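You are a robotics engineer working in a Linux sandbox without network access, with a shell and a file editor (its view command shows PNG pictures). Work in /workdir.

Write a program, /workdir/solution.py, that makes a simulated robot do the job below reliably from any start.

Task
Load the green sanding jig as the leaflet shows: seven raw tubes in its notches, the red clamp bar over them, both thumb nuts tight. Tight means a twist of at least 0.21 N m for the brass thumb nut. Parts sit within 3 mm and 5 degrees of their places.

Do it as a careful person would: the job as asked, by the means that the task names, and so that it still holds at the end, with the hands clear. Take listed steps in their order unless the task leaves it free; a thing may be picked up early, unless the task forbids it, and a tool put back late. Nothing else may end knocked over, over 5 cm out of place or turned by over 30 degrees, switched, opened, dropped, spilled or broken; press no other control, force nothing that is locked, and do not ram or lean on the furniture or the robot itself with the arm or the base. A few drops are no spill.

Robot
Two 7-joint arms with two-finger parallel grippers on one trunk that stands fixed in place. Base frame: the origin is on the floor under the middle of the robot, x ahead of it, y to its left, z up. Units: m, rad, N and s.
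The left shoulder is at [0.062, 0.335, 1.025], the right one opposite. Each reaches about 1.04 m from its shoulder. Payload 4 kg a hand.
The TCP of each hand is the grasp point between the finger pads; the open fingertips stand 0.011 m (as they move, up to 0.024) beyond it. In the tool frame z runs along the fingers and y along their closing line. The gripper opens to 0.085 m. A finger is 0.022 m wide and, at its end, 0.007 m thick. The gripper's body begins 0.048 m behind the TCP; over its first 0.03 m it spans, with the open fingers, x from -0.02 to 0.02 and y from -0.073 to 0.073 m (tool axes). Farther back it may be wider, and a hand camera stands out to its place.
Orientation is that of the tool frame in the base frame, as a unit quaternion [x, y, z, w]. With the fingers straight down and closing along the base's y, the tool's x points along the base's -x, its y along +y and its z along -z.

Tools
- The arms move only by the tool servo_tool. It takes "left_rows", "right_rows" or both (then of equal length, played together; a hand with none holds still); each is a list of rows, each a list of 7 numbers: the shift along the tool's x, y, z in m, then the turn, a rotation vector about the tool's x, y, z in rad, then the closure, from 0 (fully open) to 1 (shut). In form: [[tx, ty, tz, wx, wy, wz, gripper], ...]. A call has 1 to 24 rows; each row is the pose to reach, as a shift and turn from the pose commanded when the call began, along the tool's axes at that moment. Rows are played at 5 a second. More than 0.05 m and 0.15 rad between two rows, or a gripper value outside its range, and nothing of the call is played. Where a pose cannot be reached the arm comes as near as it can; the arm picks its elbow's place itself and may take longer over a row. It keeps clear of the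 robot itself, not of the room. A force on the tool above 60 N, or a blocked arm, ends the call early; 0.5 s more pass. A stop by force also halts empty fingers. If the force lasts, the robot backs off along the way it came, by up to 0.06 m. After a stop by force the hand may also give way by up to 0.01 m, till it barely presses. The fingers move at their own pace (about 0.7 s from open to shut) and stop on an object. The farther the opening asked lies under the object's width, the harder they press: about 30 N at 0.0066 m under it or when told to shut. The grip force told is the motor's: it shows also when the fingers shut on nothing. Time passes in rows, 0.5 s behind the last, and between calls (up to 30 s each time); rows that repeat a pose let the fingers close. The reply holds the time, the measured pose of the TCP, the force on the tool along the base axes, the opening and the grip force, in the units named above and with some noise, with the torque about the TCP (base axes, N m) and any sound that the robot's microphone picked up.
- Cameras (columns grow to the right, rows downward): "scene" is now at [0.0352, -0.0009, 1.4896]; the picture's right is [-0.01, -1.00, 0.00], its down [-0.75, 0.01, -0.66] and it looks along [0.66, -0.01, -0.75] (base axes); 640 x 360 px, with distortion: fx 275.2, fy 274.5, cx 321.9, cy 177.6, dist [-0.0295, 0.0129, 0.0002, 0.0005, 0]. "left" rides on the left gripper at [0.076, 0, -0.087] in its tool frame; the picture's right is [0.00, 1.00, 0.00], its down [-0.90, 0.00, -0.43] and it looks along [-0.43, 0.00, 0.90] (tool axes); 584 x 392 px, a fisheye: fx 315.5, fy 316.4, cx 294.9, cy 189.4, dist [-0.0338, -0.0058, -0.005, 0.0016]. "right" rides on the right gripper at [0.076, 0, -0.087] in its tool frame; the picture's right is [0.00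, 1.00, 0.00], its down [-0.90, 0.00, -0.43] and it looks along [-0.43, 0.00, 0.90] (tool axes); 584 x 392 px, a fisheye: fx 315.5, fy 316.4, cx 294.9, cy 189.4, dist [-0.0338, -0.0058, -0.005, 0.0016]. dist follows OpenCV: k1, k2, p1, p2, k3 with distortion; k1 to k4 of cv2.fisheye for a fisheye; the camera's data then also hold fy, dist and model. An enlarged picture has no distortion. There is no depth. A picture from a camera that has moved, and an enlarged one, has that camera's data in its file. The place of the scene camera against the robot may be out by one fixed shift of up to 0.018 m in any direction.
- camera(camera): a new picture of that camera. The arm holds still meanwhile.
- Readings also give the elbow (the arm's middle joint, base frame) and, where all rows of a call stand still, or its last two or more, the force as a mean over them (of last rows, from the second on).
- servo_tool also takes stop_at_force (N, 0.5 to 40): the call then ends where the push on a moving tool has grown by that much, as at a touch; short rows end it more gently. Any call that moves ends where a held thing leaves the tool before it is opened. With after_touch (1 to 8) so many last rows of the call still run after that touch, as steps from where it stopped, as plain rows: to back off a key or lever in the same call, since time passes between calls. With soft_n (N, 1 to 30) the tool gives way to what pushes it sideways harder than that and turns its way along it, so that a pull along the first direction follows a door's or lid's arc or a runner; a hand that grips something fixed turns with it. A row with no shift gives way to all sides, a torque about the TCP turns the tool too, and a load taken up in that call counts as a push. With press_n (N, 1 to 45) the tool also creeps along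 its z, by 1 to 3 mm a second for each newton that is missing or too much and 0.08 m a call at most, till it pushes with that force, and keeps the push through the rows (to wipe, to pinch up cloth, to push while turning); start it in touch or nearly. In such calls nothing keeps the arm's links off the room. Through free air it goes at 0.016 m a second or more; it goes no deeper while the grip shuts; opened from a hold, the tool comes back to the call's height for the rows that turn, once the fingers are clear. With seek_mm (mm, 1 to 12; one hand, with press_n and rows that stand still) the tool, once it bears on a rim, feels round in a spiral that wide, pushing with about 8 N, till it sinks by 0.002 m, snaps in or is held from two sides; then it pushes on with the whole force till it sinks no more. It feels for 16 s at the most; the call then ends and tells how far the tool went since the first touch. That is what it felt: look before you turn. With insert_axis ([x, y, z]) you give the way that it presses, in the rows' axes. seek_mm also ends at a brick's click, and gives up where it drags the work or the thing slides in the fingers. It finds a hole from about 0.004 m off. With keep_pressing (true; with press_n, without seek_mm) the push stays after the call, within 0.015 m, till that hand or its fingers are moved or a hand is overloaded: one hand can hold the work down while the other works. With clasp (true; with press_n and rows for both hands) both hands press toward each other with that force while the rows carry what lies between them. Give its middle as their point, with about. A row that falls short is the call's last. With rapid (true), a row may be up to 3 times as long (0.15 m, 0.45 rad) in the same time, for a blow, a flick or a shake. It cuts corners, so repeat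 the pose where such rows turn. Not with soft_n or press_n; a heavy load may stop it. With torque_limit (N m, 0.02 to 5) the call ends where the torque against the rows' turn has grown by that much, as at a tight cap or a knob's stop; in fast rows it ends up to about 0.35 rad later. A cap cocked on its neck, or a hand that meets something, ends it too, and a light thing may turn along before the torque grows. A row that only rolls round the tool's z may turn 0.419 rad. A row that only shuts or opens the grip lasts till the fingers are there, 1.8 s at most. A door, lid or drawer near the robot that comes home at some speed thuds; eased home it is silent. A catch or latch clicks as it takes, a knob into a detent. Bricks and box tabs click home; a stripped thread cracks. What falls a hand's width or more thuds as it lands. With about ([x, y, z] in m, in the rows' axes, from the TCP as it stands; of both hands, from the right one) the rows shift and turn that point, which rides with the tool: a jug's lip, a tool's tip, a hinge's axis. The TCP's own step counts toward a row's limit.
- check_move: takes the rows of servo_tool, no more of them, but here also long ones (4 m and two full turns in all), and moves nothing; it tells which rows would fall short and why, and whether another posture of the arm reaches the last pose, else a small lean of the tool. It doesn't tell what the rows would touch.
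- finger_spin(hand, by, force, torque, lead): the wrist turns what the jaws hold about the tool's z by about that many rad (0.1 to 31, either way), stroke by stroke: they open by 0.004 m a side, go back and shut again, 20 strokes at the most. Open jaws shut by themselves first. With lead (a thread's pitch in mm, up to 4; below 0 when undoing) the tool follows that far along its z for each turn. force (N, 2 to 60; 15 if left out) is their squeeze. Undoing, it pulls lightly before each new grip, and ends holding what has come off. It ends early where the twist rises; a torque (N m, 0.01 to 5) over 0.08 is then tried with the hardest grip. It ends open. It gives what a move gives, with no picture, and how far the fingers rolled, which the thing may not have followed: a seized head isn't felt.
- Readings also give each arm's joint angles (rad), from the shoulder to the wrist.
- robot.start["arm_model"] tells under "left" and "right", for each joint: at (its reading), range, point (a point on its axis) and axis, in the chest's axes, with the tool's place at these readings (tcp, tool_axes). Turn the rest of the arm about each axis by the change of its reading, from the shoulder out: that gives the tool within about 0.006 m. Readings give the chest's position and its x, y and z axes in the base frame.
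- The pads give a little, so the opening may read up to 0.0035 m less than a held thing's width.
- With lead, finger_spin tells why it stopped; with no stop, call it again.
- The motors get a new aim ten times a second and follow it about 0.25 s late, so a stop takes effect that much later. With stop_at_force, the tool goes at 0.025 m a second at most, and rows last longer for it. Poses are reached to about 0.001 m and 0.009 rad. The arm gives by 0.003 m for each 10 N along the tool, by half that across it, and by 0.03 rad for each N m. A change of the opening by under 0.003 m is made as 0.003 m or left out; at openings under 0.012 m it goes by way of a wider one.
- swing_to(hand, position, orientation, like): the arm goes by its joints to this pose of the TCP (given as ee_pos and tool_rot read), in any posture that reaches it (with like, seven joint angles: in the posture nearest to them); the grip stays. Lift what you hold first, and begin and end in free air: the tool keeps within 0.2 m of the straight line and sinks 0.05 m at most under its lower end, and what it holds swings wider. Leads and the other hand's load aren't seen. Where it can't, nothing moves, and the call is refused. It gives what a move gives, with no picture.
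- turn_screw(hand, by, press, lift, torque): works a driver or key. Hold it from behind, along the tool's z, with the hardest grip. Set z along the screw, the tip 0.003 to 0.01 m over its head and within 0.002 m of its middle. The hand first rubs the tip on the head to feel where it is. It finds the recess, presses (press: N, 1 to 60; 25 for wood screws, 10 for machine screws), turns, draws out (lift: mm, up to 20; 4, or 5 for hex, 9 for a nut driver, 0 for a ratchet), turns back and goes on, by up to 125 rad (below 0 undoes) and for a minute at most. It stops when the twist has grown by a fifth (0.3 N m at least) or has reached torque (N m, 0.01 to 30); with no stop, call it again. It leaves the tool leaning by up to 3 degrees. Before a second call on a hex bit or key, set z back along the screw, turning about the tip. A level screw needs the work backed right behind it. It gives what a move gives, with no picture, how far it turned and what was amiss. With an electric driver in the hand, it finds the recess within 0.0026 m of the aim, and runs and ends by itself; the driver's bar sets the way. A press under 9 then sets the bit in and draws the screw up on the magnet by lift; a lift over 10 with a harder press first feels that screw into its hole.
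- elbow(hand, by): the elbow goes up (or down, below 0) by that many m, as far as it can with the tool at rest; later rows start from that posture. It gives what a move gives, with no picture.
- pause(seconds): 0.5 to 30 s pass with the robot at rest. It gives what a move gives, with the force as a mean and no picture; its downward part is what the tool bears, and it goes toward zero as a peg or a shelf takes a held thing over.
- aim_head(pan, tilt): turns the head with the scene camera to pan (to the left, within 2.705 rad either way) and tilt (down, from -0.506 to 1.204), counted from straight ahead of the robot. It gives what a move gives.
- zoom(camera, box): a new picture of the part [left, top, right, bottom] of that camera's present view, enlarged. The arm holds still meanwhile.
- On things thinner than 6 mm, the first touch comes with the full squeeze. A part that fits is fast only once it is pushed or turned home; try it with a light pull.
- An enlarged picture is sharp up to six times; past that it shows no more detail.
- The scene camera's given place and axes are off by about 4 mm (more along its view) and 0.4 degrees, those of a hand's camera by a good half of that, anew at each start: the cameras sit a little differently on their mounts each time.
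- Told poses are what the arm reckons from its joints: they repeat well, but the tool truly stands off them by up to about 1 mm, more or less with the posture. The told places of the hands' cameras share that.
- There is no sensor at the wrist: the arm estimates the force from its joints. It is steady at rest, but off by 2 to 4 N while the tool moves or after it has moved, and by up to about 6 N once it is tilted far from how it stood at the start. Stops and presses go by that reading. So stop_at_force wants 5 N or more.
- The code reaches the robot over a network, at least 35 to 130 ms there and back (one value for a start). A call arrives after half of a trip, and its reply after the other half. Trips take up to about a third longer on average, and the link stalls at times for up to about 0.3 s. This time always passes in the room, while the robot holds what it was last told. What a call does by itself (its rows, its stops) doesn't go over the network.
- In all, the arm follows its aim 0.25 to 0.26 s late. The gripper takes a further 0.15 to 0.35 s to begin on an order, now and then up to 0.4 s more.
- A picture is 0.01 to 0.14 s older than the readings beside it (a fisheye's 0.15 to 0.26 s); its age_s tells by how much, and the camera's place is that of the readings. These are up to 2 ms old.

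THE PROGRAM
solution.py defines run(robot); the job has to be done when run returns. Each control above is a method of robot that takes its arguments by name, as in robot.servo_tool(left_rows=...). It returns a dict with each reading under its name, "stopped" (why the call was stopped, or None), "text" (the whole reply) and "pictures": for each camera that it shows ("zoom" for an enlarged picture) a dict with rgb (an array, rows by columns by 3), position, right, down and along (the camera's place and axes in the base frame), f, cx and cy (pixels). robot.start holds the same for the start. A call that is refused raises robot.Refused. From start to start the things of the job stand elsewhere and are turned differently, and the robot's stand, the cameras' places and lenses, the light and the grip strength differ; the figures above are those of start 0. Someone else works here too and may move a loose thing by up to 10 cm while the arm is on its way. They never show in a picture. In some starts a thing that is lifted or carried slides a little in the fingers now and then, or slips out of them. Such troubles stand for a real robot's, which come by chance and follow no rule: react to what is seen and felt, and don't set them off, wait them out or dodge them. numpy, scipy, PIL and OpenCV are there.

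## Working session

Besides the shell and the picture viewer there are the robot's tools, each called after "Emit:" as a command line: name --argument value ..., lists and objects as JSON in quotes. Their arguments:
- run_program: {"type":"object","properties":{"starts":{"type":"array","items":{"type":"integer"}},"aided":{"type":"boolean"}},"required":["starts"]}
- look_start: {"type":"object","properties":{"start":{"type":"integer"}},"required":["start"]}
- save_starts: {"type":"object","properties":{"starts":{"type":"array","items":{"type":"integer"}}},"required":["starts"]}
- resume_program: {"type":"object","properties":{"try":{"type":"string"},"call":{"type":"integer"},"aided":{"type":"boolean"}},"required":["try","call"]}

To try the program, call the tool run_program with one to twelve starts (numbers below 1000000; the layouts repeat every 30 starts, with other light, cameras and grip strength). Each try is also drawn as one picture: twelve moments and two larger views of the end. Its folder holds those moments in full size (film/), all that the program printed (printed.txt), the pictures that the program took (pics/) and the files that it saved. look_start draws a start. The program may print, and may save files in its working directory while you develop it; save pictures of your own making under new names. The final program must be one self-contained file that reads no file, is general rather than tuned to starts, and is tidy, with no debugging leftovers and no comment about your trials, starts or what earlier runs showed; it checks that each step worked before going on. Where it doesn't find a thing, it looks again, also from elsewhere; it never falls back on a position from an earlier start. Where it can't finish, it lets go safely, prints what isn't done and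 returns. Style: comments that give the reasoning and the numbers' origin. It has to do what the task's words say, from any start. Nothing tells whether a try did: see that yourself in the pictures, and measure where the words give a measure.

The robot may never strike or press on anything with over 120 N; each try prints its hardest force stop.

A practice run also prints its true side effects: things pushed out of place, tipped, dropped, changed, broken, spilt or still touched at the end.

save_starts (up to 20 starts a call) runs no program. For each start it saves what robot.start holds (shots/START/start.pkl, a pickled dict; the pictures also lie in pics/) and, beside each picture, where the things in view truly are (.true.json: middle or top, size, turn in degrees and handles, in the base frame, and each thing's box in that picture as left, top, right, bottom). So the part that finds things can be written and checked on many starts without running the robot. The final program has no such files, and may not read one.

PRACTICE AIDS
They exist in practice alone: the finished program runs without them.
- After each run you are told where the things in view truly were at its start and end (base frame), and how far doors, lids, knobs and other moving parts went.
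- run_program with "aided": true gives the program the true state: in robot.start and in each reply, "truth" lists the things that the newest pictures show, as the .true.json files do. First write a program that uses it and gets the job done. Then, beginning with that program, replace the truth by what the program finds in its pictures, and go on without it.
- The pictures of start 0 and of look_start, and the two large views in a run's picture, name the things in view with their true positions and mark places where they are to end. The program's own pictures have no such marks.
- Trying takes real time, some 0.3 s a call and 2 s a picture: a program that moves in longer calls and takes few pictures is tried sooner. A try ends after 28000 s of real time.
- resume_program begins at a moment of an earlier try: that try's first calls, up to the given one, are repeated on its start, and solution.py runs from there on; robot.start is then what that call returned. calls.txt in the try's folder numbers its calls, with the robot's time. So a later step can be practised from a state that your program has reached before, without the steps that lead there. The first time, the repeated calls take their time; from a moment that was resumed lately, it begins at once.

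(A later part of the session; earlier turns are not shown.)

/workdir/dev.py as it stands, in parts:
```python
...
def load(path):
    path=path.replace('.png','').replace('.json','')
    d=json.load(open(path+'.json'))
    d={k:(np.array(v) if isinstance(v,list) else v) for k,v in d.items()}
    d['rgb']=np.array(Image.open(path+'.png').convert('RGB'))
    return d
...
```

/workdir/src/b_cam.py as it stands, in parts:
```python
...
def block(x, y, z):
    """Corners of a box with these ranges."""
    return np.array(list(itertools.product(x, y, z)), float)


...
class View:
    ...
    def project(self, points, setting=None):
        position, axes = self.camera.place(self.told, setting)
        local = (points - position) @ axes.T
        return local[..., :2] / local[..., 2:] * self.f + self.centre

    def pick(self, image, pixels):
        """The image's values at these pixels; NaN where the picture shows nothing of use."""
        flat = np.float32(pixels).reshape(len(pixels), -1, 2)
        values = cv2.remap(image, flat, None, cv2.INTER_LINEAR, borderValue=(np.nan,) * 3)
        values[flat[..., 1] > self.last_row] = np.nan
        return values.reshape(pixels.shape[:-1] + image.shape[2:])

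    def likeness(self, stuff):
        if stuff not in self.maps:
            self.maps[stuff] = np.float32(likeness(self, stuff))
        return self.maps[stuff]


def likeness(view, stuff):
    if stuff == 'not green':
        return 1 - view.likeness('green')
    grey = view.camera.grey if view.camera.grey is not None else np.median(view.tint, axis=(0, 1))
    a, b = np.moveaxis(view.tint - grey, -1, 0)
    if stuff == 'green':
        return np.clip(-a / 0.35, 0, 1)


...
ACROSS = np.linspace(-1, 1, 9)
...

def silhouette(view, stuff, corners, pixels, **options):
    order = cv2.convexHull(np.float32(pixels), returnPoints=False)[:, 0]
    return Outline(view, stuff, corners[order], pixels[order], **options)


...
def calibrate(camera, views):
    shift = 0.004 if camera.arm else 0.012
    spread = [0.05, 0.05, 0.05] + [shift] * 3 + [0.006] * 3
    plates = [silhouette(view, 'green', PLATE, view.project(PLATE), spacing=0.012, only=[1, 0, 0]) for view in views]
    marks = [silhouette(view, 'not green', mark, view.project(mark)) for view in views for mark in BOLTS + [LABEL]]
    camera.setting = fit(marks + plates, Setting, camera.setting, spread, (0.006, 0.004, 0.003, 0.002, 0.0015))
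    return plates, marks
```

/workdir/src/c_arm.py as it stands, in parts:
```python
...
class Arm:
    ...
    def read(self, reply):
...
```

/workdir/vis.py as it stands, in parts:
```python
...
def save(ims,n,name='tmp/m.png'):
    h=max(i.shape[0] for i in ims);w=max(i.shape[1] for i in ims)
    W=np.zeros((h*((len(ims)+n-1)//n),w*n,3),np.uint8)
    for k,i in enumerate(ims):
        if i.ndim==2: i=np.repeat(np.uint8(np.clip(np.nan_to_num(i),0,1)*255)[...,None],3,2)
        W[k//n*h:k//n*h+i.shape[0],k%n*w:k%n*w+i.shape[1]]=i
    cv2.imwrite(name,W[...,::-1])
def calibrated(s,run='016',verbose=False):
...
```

```bash
cd /workdir && cat src/c_arm.py && cat vis.py t5.py
```

```text
# ---------------------------------------------------------------------------------- arms
# A pose is [x, y, z, heading, tilt, roll] in the jig's frame. With all three angles zero
# the fingers point down, close along y, and the hand camera is on the far side. Heading
# turns that about the vertical, tilt swings the fingers toward the camera's side and roll
# swings them to the left.
FINGERS_DOWN = Rotation.from_euler('x', np.pi)
FULL_GAP = 0.085
LENS = np.array([0.076, 0.0, -0.087])          # the hand camera in the tool frame
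LENS_AXES = np.array([[0.0, 1.0, 0.0], [-0.9027, 0.0, -0.4303], [-0.4303, 0.0, 0.9027]])
WRIST_BACK = 0.3095                            # wrist centre behind the TCP (arm model)
REACH = 0.712                                  # shoulder to wrist; 0.735 is a straight arm
PARK = (0.39, 0.41, 0.97)                      # base frame: off the bench, out of the head's view


def attitude(poses):
    """The tool's rotation for a pose, or for rows of poses."""
    return Rotation.from_euler('ZXY', np.asarray(poses)[..., [3, 5, 4]] * [1, 1, -1]) * FINGERS_DOWN


def raised(pose, by):
    return pose + [0, 0, by, 0, 0, 0]


def steps(start, goals, step):
    """Poses along straight legs, spaced well inside servo_tool's 0.05 m and 0.15 rad."""
    path = []
    for goal in goals:
        change = goal - start
        count = int(max(np.linalg.norm(change[:3]) / step, np.abs(change[3:]).sum() / 0.11)) + 1
        path += [start + change * (i + 1) / count for i in range(count)]
        start = goal


class Arm:
    def __init__(self, robot, side, jig):
        self.robot, self.side = robot, side
        self.sign = 1 if side == 'left' else -1
        self.eye = Camera(robot, side, robot.start["pictures"][side], jig, self)
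        self.model = {key: np.array(value, float) for key, value in robot.start['arm_model'][side].items()}
        self.chest = np.array(robot.start['chest position'])
        self.closure = 0.0
        self.read(robot.start)

    def read(self, reply):
        self.told_position = np.array(reply[self.side + '_ee_pos'])
        self.told_rotation = Rotation.from_quat(reply[self.side + '_tool_rot'])
        self.joints = np.array(reply[self.side + '_joint angles'])
        self.gap = reply[self.side + '_finger_gap']
        self.force = np.array(reply[self.side + '_force'])
        self.aim = self.told_position, self.told_rotation
        return reply

    def to_base(self, poses):
        x, y, yaw = self.eye.jig
        poses = np.array(poses, float)
        poses[..., :3] = poses[..., :3] @ turn_z(yaw).T + [x, y, BENCH_Z]
        poses[..., 3] += yaw
        return poses

    def from_base(self, points):
        x, y, yaw = self.eye.jig
        return (np.asarray(points) - [x, y, BENCH_Z]) @ turn_z(yaw)

    @property
    def shoulder(self):
        return self.from_base(self.chest + self.model['point'][1])

    @property
    def pose(self):
        """The measured pose. Its heading counts whole turns of the last joint, so that a
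        straight leg to any ordinary heading unwinds the wrist instead of jamming it."""
        position = self.from_base(self.told_position)
        heading, roll, tilt = (self.told_rotation * FINGERS_DOWN.inv()).as_euler('ZXY')
        out = position - self.shoulder
        wound = np.arctan2(out[1], out[0]) + self.joints[6] * np.sign(self.model['axis'][6][2])
        return np.r_[position, wound + wrap(heading - self.eye.jig[2] - wound), -tilt, roll]

    def forward(self, joints):
        """TCP, tool axes, joint places and joint axes (base frame) at these joint angles."""
        turn, shift, places, axes = np.eye(3), self.chest, [], []
        for angle, point, axis in zip(joints - self.model['at'], self.model['point'], self.model['axis']):
            places.append(turn @ point + shift)
            axes.append(turn @ axis)
            turn = turn @ cv2.Rodrigues(axis * angle)[0]
            shift = places[-1] - turn @ point
        return turn @ self.model['tcp'] + shift, turn @ self.model['tool_axes'].T, np.array(places), np.array(axes)

    def foresee(self, joints, path):
        """Joint angles and joint places along a path. The servo takes the smallest joint
        change for each step, so a least-norm solution foretells where the elbow will go."""
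        path = self.to_base(path)
        for goal, axes_wanted in zip(path, attitude(path).as_matrix()):
            for _ in range(2):
                tcp, tool, places, axes = self.forward(joints)
                jacobian = np.vstack([np.cross(axes, tcp - places).T, axes.T])
                miss = np.r_[goal[:3] - tcp, Rotation.from_matrix(axes_wanted @ tool.T).as_rotvec()]
                joints = joints + jacobian.T @ np.linalg.solve(jacobian @ jacobian.T + 1e-5 * np.eye(6), miss)
            yield joints, self.from_base(places)

    def move(self, *goals, gap=None, step=0.04, **options):
        """Go through the goals; returns why the arm stopped early, or None."""
        if gap is not None:
            self.closure = 1 - gap / FULL_GAP
        path = self.to_base(steps(self.pose, goals, step))
        path = np.vstack([path, path[-1], path[-1]])       # two more rows let the arm settle
        for part in np.array_split(path, len(path) // 20 + 1):
            origin, back = self.aim[0], self.aim[1].inv()
            rows = np.c_[back.apply(part[:, :3] - origin), (back * attitude(part)).as_rotvec(),
                         np.full(len(part), self.closure)]
            stopped = self.play(rows, **options)
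            short = part[-1, :3] - self.told_position
            askew = (attitude(part[-1]) * self.told_rotation.inv()).as_rotvec()
            if stopped or np.linalg.norm(short) > 0.006 or np.linalg.norm(askew) > 0.03:
                return stopped or 'the arm fell short'
            # Rows count from the commanded pose, which is not told. The reading scatters
            # round it by up to 1 mm and the goal drifts from it, so the two are blended.
            self.aim = self.told_position + 0.7 * short, Rotation.from_rotvec(0.7 * askew) * self.told_rotation
        return None

    def play(self, rows, **options):
        return self.read(self.robot.servo_tool(**{self.side + '_rows': np.asarray(rows).tolist()}, **options))['stopped']

    def set_gap(self, gap):
        self.closure, aim = 1 - gap / FULL_GAP, self.aim
        if not self.play([[0, 0, 0, 0, 0, 0, self.closure]]):
            self.aim = aim

    @property
    def park_pose(self):
        return np.r_[self.from_base(np.array(PARK) * [1, self.sign, 1]), 0, 0, 0]

    @property
    def park_joints(self):
        """The parked posture with the elbow straight above the shoulder-wrist line."""
        upright = np.array([0, 0.1, 0, 1.9, 0, 1.1, 0])
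        upright_position = self.from_base(self.forward(upright)[0])
        return list(self.foresee(upright, steps(np.r_[upright_position, 0, 0, 0], [self.park_pose], 0.01)))[-1][0]

    def park(self):
        self.move(self.park_pose)
        if np.linalg.norm(self.forward(self.joints)[2] - self.forward(self.park_joints)[2], axis=1).max() > 0.04:
            goal = self.to_base(self.park_pose)
            self.read(self.robot.swing_to(hand=self.side, position=goal[:3].tolist(),
                                          orientation=attitude(goal).as_quat().tolist(), like=self.park_joints.tolist()))

    def viewing(self, target, heading, tilt, height):
        """The pose that shows the target in the middle of the part of the picture that the
        fingers leave free (0.25 rad above its axis), drawn toward the shoulder if too far."""
        pose = np.array([0, 0, 0, heading, tilt, 0.0])
        tool = attitude(pose)
        sight = tool.apply([0, -0.25, 1] @ LENS_AXES)
        pose[:3] = target + sight * height / sight[2] - tool.apply(LENS)
        out = pose[:3] - tool.apply([0, 0, WRIST_BACK]) - self.shoulder
        pose[:2] -= out[:2] * max(0, 1 - np.sqrt((REACH - 0.015) ** 2 - out[2] ** 2) / np.hypot(*out[:2]))
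        return pose
import glob,pickle,sys,time
exec(''.join(open(f).read() for f in sorted(glob.glob('src/[a-k]_*.py'))))
np.set_printoptions(suppress=True,linewidth=170,precision=2)
STARTS=[0,1,6,11,12,16,18,21,23,24,27,29]
def load(s,run='016'):
    D=pickle.load(open(f'runs/{run}_start{s}/collect.pkl','rb'))
    cams={n:Camera(None,n,None,[0.7,0,0],None if n=='scene' else True) for n in('scene','left','right')}
    V=[]
    for d in D['log']:
        rgb=cv2.imdecode(d['rgb'],1); v=View(cams[d['cam']],d['told'],rgb,d['f'],d['centre']); v.tag=d['tag']; v.rgb=rgb; v.thing=d.get('thing'); v.truth=d['truth']; V.append(v)
    return D,cams,V
def draw(v,outlines,project,k=1):
    im=cv2.resize(np.uint8(255*(v.rgb/255.)**0.7),None,fx=k,fy=k,interpolation=cv2.INTER_CUBIC)
    for o in outlines:
        if o.view is not v: continue
        for p,e,s,seen in zip(project(v,o.points),o.edge,o.strength,o.seen):
            if not seen: continue
            cv2.circle(im,tuple(np.int32((p+.5)*k)),1,(0,0,255),-1)
            if s>0: cv2.circle(im,tuple(np.int32((e+.5)*k)),1,(255,int(255*s),0),-1)
    return im
def save(ims,n,name='tmp/m.png'):
    h=max(i.shape[0] for i in ims);w=max(i.shape[1] for i in ims)
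    W=np.zeros((h*((len(ims)+n-1)//n),w*n,3),np.uint8)
    for k,i in enumerate(ims):
        if i.ndim==2: i=np.repeat(np.uint8(np.clip(np.nan_to_num(i),0,1)*255)[...,None],3,2)
        W[k//n*h:k//n*h+i.shape[0],k%n*w:k%n*w+i.shape[1]]=i
    cv2.imwrite(name,W[...,::-1])
def calibrated(s,run='016',verbose=False):
    D,cams,V=load(s,run)
    if s%30 in(0,12): D['jig'][0]=0.735
    S=cams['scene']
    a=spot_jig(S,[V[0]],0.2,0.008,np.radians(np.arange(-12,13,4)))
    b=spot_jig(S,V[1:4],0.016,0.002,np.radians(np.arange(-3,3.1,1))); c0=S.jig.copy()
    D['out']={'scene':calibrate(S,V[1:4])}
    line=f'{s} {a:.2f} {b:.2f} {(c0-D["jig"])*1000} {(S.setting-np.r_[D["jig"],np.zeros(6)])*1000}'
    for n in('right','left'):
        vs=[v for v in V if v.camera.name==n and v.tag=='cal']
        cams[n].setting[:3]=S.jig
        a=spot_jig(cams[n],vs,0.04,0.002)
        pl,mk=D['out'][n]=calibrate(cams[n],vs)
        m=np.concatenate([o.misses(Setting(cams[n].setting))[o.strength>0.5] for o in mk])
        e=(cams[n].setting-np.r_[D['jig'],np.zeros(6)])*1000
        line+=f'\n   {n[0]} {a:.2f} {e} n {len(m)} med {np.median(abs(m))*1000:.2f}'
    if verbose: print(line)
    return D,cams,V
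exec(open('vis.py').read())
E=[];B={}
for s in STARTS:
    D,cams,V=calibrated(s,verbose=True)
    E.append([(cams[n].setting-np.r_[D['jig'],np.zeros(6)])*1000 for n in('right','left')])
    for n in cams:
        pl,mk=D['out'][n]
        for k,o in [(5,o) for o in pl]+[(i%5,o) for i,o in enumerate(mk)]:
            m=o.misses(Setting(cams[n].setting))*-1000; ok=(o.strength>0.5)&(abs(m)<1)
            c=(BOLTS+[LABEL,PLATE])[k].mean(0); N=np.cross(o.ways,UP); N*=np.sign(((o.points-c)*N).sum(1))[:,None]
            B.setdefault((n=='scene',k),[]).append(np.c_[N[:,:2],abs(N[:,0]),abs(N[:,1]),m][ok])
print(np.mean(E,0));print(np.std(E,0))
for k in sorted(B):
    b=np.vstack(B[k]); print(k,len(b),np.linalg.lstsq(b[:,:4],b[:,4],rcond=1e-3)[0])
```

```bash
cd /workdir && cat src/t_collect.py t7.py dev.py && python3 -c "
import pickle
D=pickle.load(open('runs/016_start21/collect.pkl','rb'))
print(D.keys()); print(D['jig'])
for t in D['truth']: print(t)
print([ (d['cam'],d['tag']) for d in D['log']])
"
```

```text
import pickle, time
LOG=[];E=[]
def rec(tag,cam,points):
    t=time.time()
    v=cam.look(points)
    LOG.append(dict(tag=tag,cam=cam.name,told=v.told,rgb=np.array(v.rgb),f=v.f,centre=v.centre,truth=LAST[0].get('truth'),joints=None if cam.arm is None else cam.arm.joints))
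    return LAST[0].get('truth')
LAST=[None]
class Spy:
    def __init__(s,r): s.r=r; s.start=r.start; s.Refused=r.Refused
    def __getattr__(s,n):
        f=getattr(s.r,n)
        def g(**k):
            o=f(**k); LAST[0]=o; return o
        return g
def rect(x0,x1,y0,y1,z=0.01): return np.array([[x,y,z] for x in np.linspace(x0,x1,5) for y in np.linspace(y0,y1,5)])
def run(robot):
    robot=Spy(robot); t0=time.time()
    jig=[0.7,0.028,0]
    L,R=Arm(robot,'left',jig),Arm(robot,'right',jig)
    for A in (L,R):
        A.park()
    robot.aim_head(pan=0,tilt=0.84)
    o=robot.camera(camera='scene'); truth=o['truth']
    p=o['pictures']['scene']
    X,Y=np.meshgrid(np.arange(0.4,1.0,0.002),np.arange(-0.5,0.5,0.002),indexing='ij')
    c=(np.stack([X,Y,X*0+0.755],-1)-p['position'])@np.array([p['right'],p['down'],p['along']]).T
    im=cv2.remap(np.array(p['rgb']),np.float32(c[...,0]/c[...,2]*p['f']+p['cx']),np.float32(c[...,1]/c[...,2]*p['f']+p['cy']),cv2.INTER_LINEAR)
    a=np.log((im[...,0]+4.)/(im[...,1]+4.)); g=np.float32(a<np.median(a)-0.15)
    k=np.argmax(cv2.blur(cv2.blur(g,(128,158)),(9,9))); jig=[0.685 if X.flat[k]<0.695 else 0.725,0.028+0.05*round((Y.flat[k]-0.028)/0.05),0]; print(X.flat[k],Y.flat[k],jig)
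    S=Camera(robot,'scene',jig); S.raw=o['pictures']['scene']
    L.eye.jig=R.eye.jig=np.array(jig)
    rec('wide',S,rect(-0.3,0.3,-0.55,0.5))
    rec('jig',S,rect(-0.17,0.17,-0.14,0.14))
    rec('right',S,rect(-0.24,0.2,-0.41,0.1))
    rec('left',S,rect(-0.2,0.2,-0.13,0.35))
    def jf(t): return np.array(t['centre'])-[jig[0],jig[1],0.74]
    for A in (R,L):
        s=-A.sign
        gate=np.array([-0.24,0.2*A.sign,0.2,0,0.1,0]); A.move(gate)
        for tx,ty,h,tl,H in ((-0.06,0,-0.4,0.35,0.25),(0.07,0,0,0.45,0.25),(-0.06,-0.02,0.7,0.25,0.22),(-0.04,-0.07,1.5,0.3,0.2),(-0.04,0.06,1.5,0.45,0.2)):
            p=A.viewing(np.array([tx,ty*s,0.01]),h*s,tl,H)
            st=A.move(p); E.append(A.pose-p)
            if st: print(st)
            rec('cal',A.eye,rect(-0.16,0.16,-0.13,0.13))
        names=['raw tube'] if A is R else ['red clamp bar','brass thumb nut']
        T=[t for t in truth if t['name'] in names]
        if A is R:
            T=[t for t in T if t['centre'][1]<0.5 and t['centre'][2]>0.7]; T.sort(key=lambda t:-t['centre'][1]); T=T[:3]+T[-1:]
        for t in T:
            c=jf(t); h=wrap(np.radians(t['yaw'])-0.3*s,np.pi)+0.3*s if 'nut' not in t['name'] else 0.3
            u=np.array([np.cos(h),np.sin(h),0]); n=np.cross(UP,u)
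            half={'raw':0.15,'red':0.127,'bra':0.0}[t['name'][:3]]
            p=A.viewing(c+u*half*0.62,h,0.42,0.2 if half else 0.17)
            p[1]=min(p[1],0.23)
            st=A.move(p); E.append(A.pose-p)
            if st: print(st)
            rec(t['name'],A.eye,np.array([c+u*a+n*b for a in (-0.03,half/2,half+0.03) for b in (-0.03,0.03)])); LOG[-1]['thing']=t
        A.move(gate); A.park()
    for d in LOG: d['rgb']=cv2.imencode('.png',d['rgb'])[1]
    pickle.dump(dict(log=LOG,jig=jig,truth=truth,raw={k:{a:b for a,b in v.items() if a!='rgb'} for k,v in robot.start['pictures'].items()}),open('collect.pkl','wb'))
    print(np.round(np.std(E,0)*1000,2))
exec(open('vis.py').read())
T={}
for s in STARTS:
    D,cams,V=calibrated(s); j=np.r_[D['jig'][:2],0.74]
    P={'bench':block((-0.19,-0.175),0.2*ACROSS,(0,)),'label':block((-0.0455,-0.0325),0.05*ACROSS,(0.01,)),'comb':block((-0.109,0.109),0.09*ACROSS,(0.024,)),'plate':GREEN_SPOTS}
    P['bench']=np.vstack([P['bench'],block(0.14*ACROSS,(-0.135,0.135,0.145),(0,))])
    for t in D['truth']:
        c=np.array(t['centre'])-j; R=turn_z(np.radians(t['yaw']))
        if t['name']=='raw tube' and c[1]<0.4: k='tube' if abs(R[0,0])>0.9 else 'xtube'; p=block(0.13*np.linspace(-1,1,30),(-0.003,0,0.003),(0,))
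        elif 'bar' in t['name']: k='red'; p=block(0.1*ACROSS,(-0.005,0.005),(0.003,))
        elif 'nut' in t['name']: k='brass'; p=ring(0.009,12)+[0,0,0.008]
        elif 'cradle' in t['name']: k='wood'; p=block(0.07*ACROSS,0.031*(np.arange(6)-2.5),(0,))
        else: continue
        P[k]=np.vstack([P.get(k,np.zeros((0,3))),p@R.T+c])
    for n in cams:
        vs=[v for v in V if v.camera.name==n]
        r={}
        for k,p in P.items():
            x=np.vstack([np.c_[v.pick(v.tint,v.project(p)),v.pick(v.log[...,1].copy(),v.project(p))] for v in vs]); x=x[np.isfinite(x).all(1)]
            if len(x)>8: r[k]=np.r_[np.median(x,0),1.48*np.median(abs(x-np.median(x,0)),0)[:2]]
        g=r['bench'].copy(); g[3:]=0
        T.setdefault('abs bench',[]).append(r['bench'])
        for k in r: T.setdefault(k,[]).append(r[k]-g)
for k,v in T.items():
    v=np.array(v); print('%-10s'%k,len(v),'med',np.median(v,0),'min',v.min(0)[:3],'max',v.max(0))
import json, numpy as np, cv2, glob
from PIL import Image
def load(path):
    path=path.replace('.png','').replace('.json','')
    d=json.load(open(path+'.json'))
    d={k:(np.array(v) if isinstance(v,list) else v) for k,v in d.items()}
    d['rgb']=np.array(Image.open(path+'.png').convert('RGB'))
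    return d
def axes(p): return np.array([p['right'],p['down'],p['along']])
def ray(p,u,v):
    x=(u-p['cx'])/p['f']; y=(v-p['cy'])/p.get('fy',p['f'])
    if p.get('model')=='fisheye':
        x,y=cv2.fisheye.undistortPoints(np.array([[[x,y]]]),np.eye(3),p['dist'])[0,0]
    elif p.get('model')=='radial':
        x,y=cv2.undistortPoints(np.array([[[x,y]]]),np.eye(3),p['dist'])[0,0]
    d=np.array([x,y,1])@axes(p); return d/np.linalg.norm(d)
def tri(*obs):
    A=np.zeros((3,3));b=np.zeros(3);Ms=[]
    for p,u,v in obs:
        d=ray(p,u,v);M=np.eye(3)-np.outer(d,d);A+=M;b+=M@p['position'];Ms.append((M,p['position']))
    X=np.linalg.solve(A,b)
    return np.round(X*1000,1),[round(1000*float(np.linalg.norm(M@(X-c))),2) for M,c in Ms]
def onz(p,u,v,z):
    d=ray(p,u,v);return np.round(1000*(p['position']+d*(z-p['position'][2])/d[2]),1)
def proj(p,X):
    X=np.asarray(X,float); c=(X-p['position'])@axes(p).T
    x,y=c[...,0]/c[...,2],c[...,1]/c[...,2]
    if p.get('model')=='fisheye':
        r=np.hypot(x,y)+1e-12;t=np.arctan(r);k=p['dist']
        s=t*(1+k[0]*t**2+k[1]*t**4+k[2]*t**6+k[3]*t**8)/r;x,y=x*s,y*s
    elif p.get('model')=='radial':
        k=p['dist'];r2=x*x+y*y;s=1+k[0]*r2+k[1]*r2**2+k[4]*r2**3
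        x,y=x*s+2*k[2]*x*y+k[3]*(r2+2*x*x),y*s+k[2]*(r2+2*y*y)+2*k[3]*x*y
    return np.stack([x*p['f']+p['cx'],y*p.get('fy',p['f'])+p['cy']],-1)
def ortho(p,x0,x1,y0,y1,z,res=0.001):
    X,Y=np.meshgrid(np.arange(x1,x0,-res),np.arange(y1,y0,-res),indexing='ij')
    uv=proj(p,np.stack([X,Y,np.full_like(X,z)],-1)).astype(np.float32)
    return cv2.remap(p['rgb'],uv[...,0],uv[...,1],cv2.INTER_LINEAR),X,Y
dict_keys(['log', 'jig', 'truth', 'raw'])
[0.685, -0.022000000000000002, 0]
{'name': 'raw tube', 'centre': [0.685, -0.373, 0.762], 'size': [0.3, 0.012, 0.012], 'yaw': 0.0, 'tilt': 0, 'foot_top_z': [0.756, 0.768]}
{'name': 'raw tube', 'centre': [0.685, -0.342, 0.762], 'size': [0.3, 0.012, 0.012], 'yaw': 0.0, 'tilt': 0, 'foot_top_z': [0.756, 0.768]}
{'name': 'raw tube', 'centre': [0.685, -0.311, 0.762], 'size': [0.3, 0.012, 0.012], 'yaw': 0.0, 'tilt': 0, 'foot_top_z': [0.756, 0.768]}
{'name': 'raw tube', 'centre': [0.685, -0.28, 0.762], 'size': [0.3, 0.012, 0.012], 'yaw': 0.0, 'tilt': 0, 'foot_top_z': [0.756, 0.768]}
{'name': 'raw tube', 'centre': [0.617, 0.005, 0.757], 'size': [0.3, 0.012, 0.012], 'yaw': 85.0, 'tilt': 0, 'foot_top_z': [0.75, 0.765]}
{'name': 'raw tube', 'centre': [0.685, -0.218, 0.762], 'size': [0.3, 0.012, 0.012], 'yaw': 0.0, 'tilt': 0, 'foot_top_z': [0.756, 0.768]}
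{'name': 'raw tube', 'centre': [0.715, -0.019, 0.756], 'size': [0.3, 0.012, 0.012], 'yaw': 79.0, 'tilt': 0, 'foot_top_z': [0.75, 0.762]}
{'name': 'red clamp bar', 'centre': [0.675, 0.158, 0.746], 'size': [0.254, 0.024, 0.012], 'yaw': -2.0, 'tilt': 0, 'foot_top_z': [0.74, 0.752]}
{'name': 'brass thumb nut', 'centre': [0.571, 0.249, 0.748], 'size': [0.029, 0.029, 0.016], 'yaw': -78.0, 'tilt': 0, 'foot_top_z': [0.74, 0.756]}
{'name': 'brass thumb nut', 'centre': [0.699, 0.219, 0.748], 'size': [0.029, 0.029, 0.016], 'yaw': -117.0, 'tilt': 0, 'foot_top_z': [0.74, 0.756]}
{'name': 'long wooden cradle', 'centre': [0.685, -0.28, 0.751], 'size': [0.208, 0.218, 0.022], 'yaw': 0.0, 'tilt': 0, 'foot_top_z': [0.74, 0.762]}
[('scene', 'wide'), ('scene', 'jig'), ('scene', 'right'), ('scene', 'left'), ('right', 'cal'), ('right', 'cal'), ('right', 'cal'), ('right', 'cal'), ('right', 'cal'), ('right', 'raw tube'), ('right', 'raw tube'), ('right', 'raw tube'), ('right', 'raw tube'), ('left', 'cal'), ('left', 'cal'), ('left', 'cal'), ('left', 'cal'), ('left', 'cal'), ('left', 'red clamp bar'), ('left', 'brass thumb nut'), ('left', 'brass thumb nut')]
```

View /workdir/start0/pics/000_scene.png

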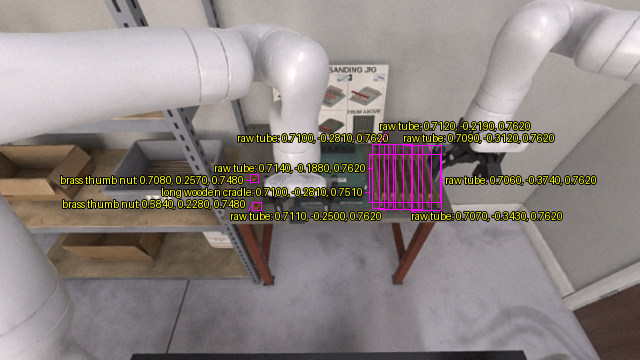

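```bash
cd /workdir && cat > t8.py <<'E'
exec(open('vis.py').read())
ims=[]
for s in (21,24,16):
    D,cams,V=load(s)
    ims+= [V[3].rgb,V[2].rgb]
save(ims,2)
E
python3 t8.py
```

```text
(no output)
```

View /workdir/tmp/m.png

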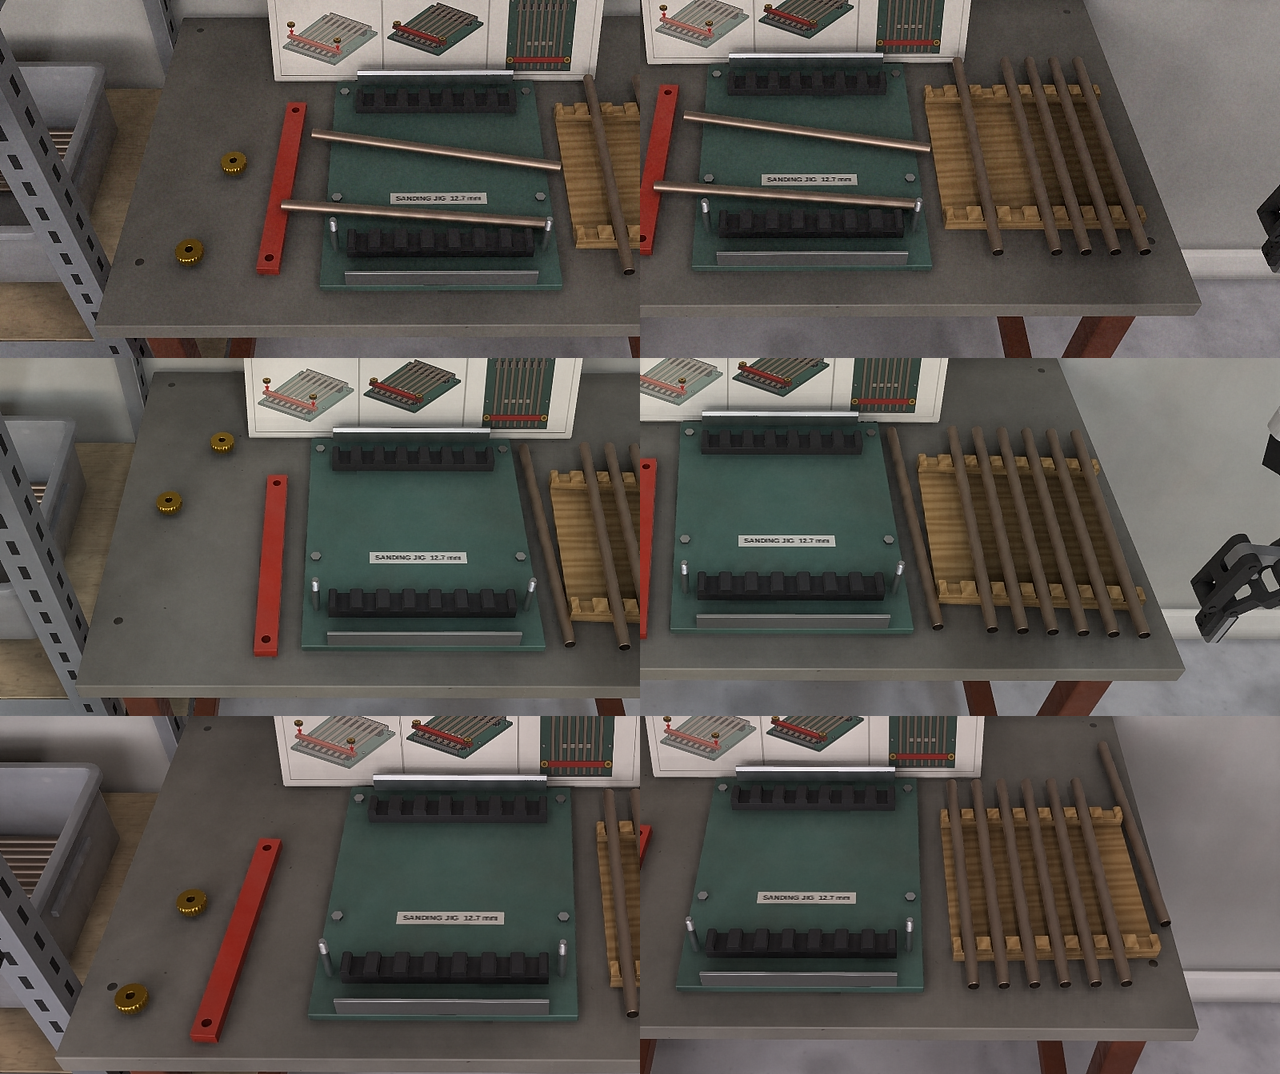

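```bash
cd /workdir && python3 - <<'E'
import re
s=open('src/b_cam.py').read()
s=s.replace("""    if stuff == 'green':
        return np.clip(-a / 0.35, 0, 1)
""","""
    def ramp(value, none, full):
        return np.clip((value - none) / (full - none), 0, 1)

    if stuff == 'green':
        return ramp(a, 0, -0.35)
    if stuff == 'red':
        return ramp(a - b, 0.1, 0.8) * ramp(a, 0.1, 0.3)
    if stuff == 'brass':
        return ramp(b - a, 0.1, 0.7) * ramp(b, 0.2, 0.5)
    if stuff == 'wood':
        return ramp(b, 0.12, 0.24) * ramp(b - a, 0.6, 0.4) * ramp(a, 0.6, 0.4)
    return np.minimum.reduce([ramp(a + 0.4 * b, 0.03, 0.15), ramp(b - 0.3 * a, 0.2, 0.09), ramp(a, 0.45, 0.25)])
""")
s=s.replace("""    return plates, marks""","""    tints = np.vstack([view.pick(view.tint, view.project(GREY_SPOTS)) for view in views])
    camera.grey = np.nanmedian(tints, axis=0)
    for view in views:
        view.maps.clear()
    return plates, marks""")
s=s.replace("""def silhouette(""","""GREY_SPOTS = np.vstack([block(0.14 * ACROSS, (-0.135, 0.135, 0.145), (0,)), block((-0.19, -0.175), 0.2 * ACROSS, (0,))])


def silhouette(""")
open('src/b_cam.py','w').write(s)
E
cat > t8.py <<'E'
exec(open('vis.py').read())
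ims=[]
for s in (21,24,16):
    D,cams,V=calibrated(s)
    ims+= [V[2].likeness('tube'),np.uint8(255*np.dstack([V[3].likeness('red'),V[3].likeness('wood'),V[3].likeness('brass')]))]
save(ims,2)
ims=[]
for s in (21,24,16):
    D,cams,V=calibrated(s)
    for k in (9,12): ims+= [V[k].rgb,V[k].likeness('tube')]
save(ims,4,'tmp/m2.png')
E
python3 t8.py
```

```text
(no output)
```

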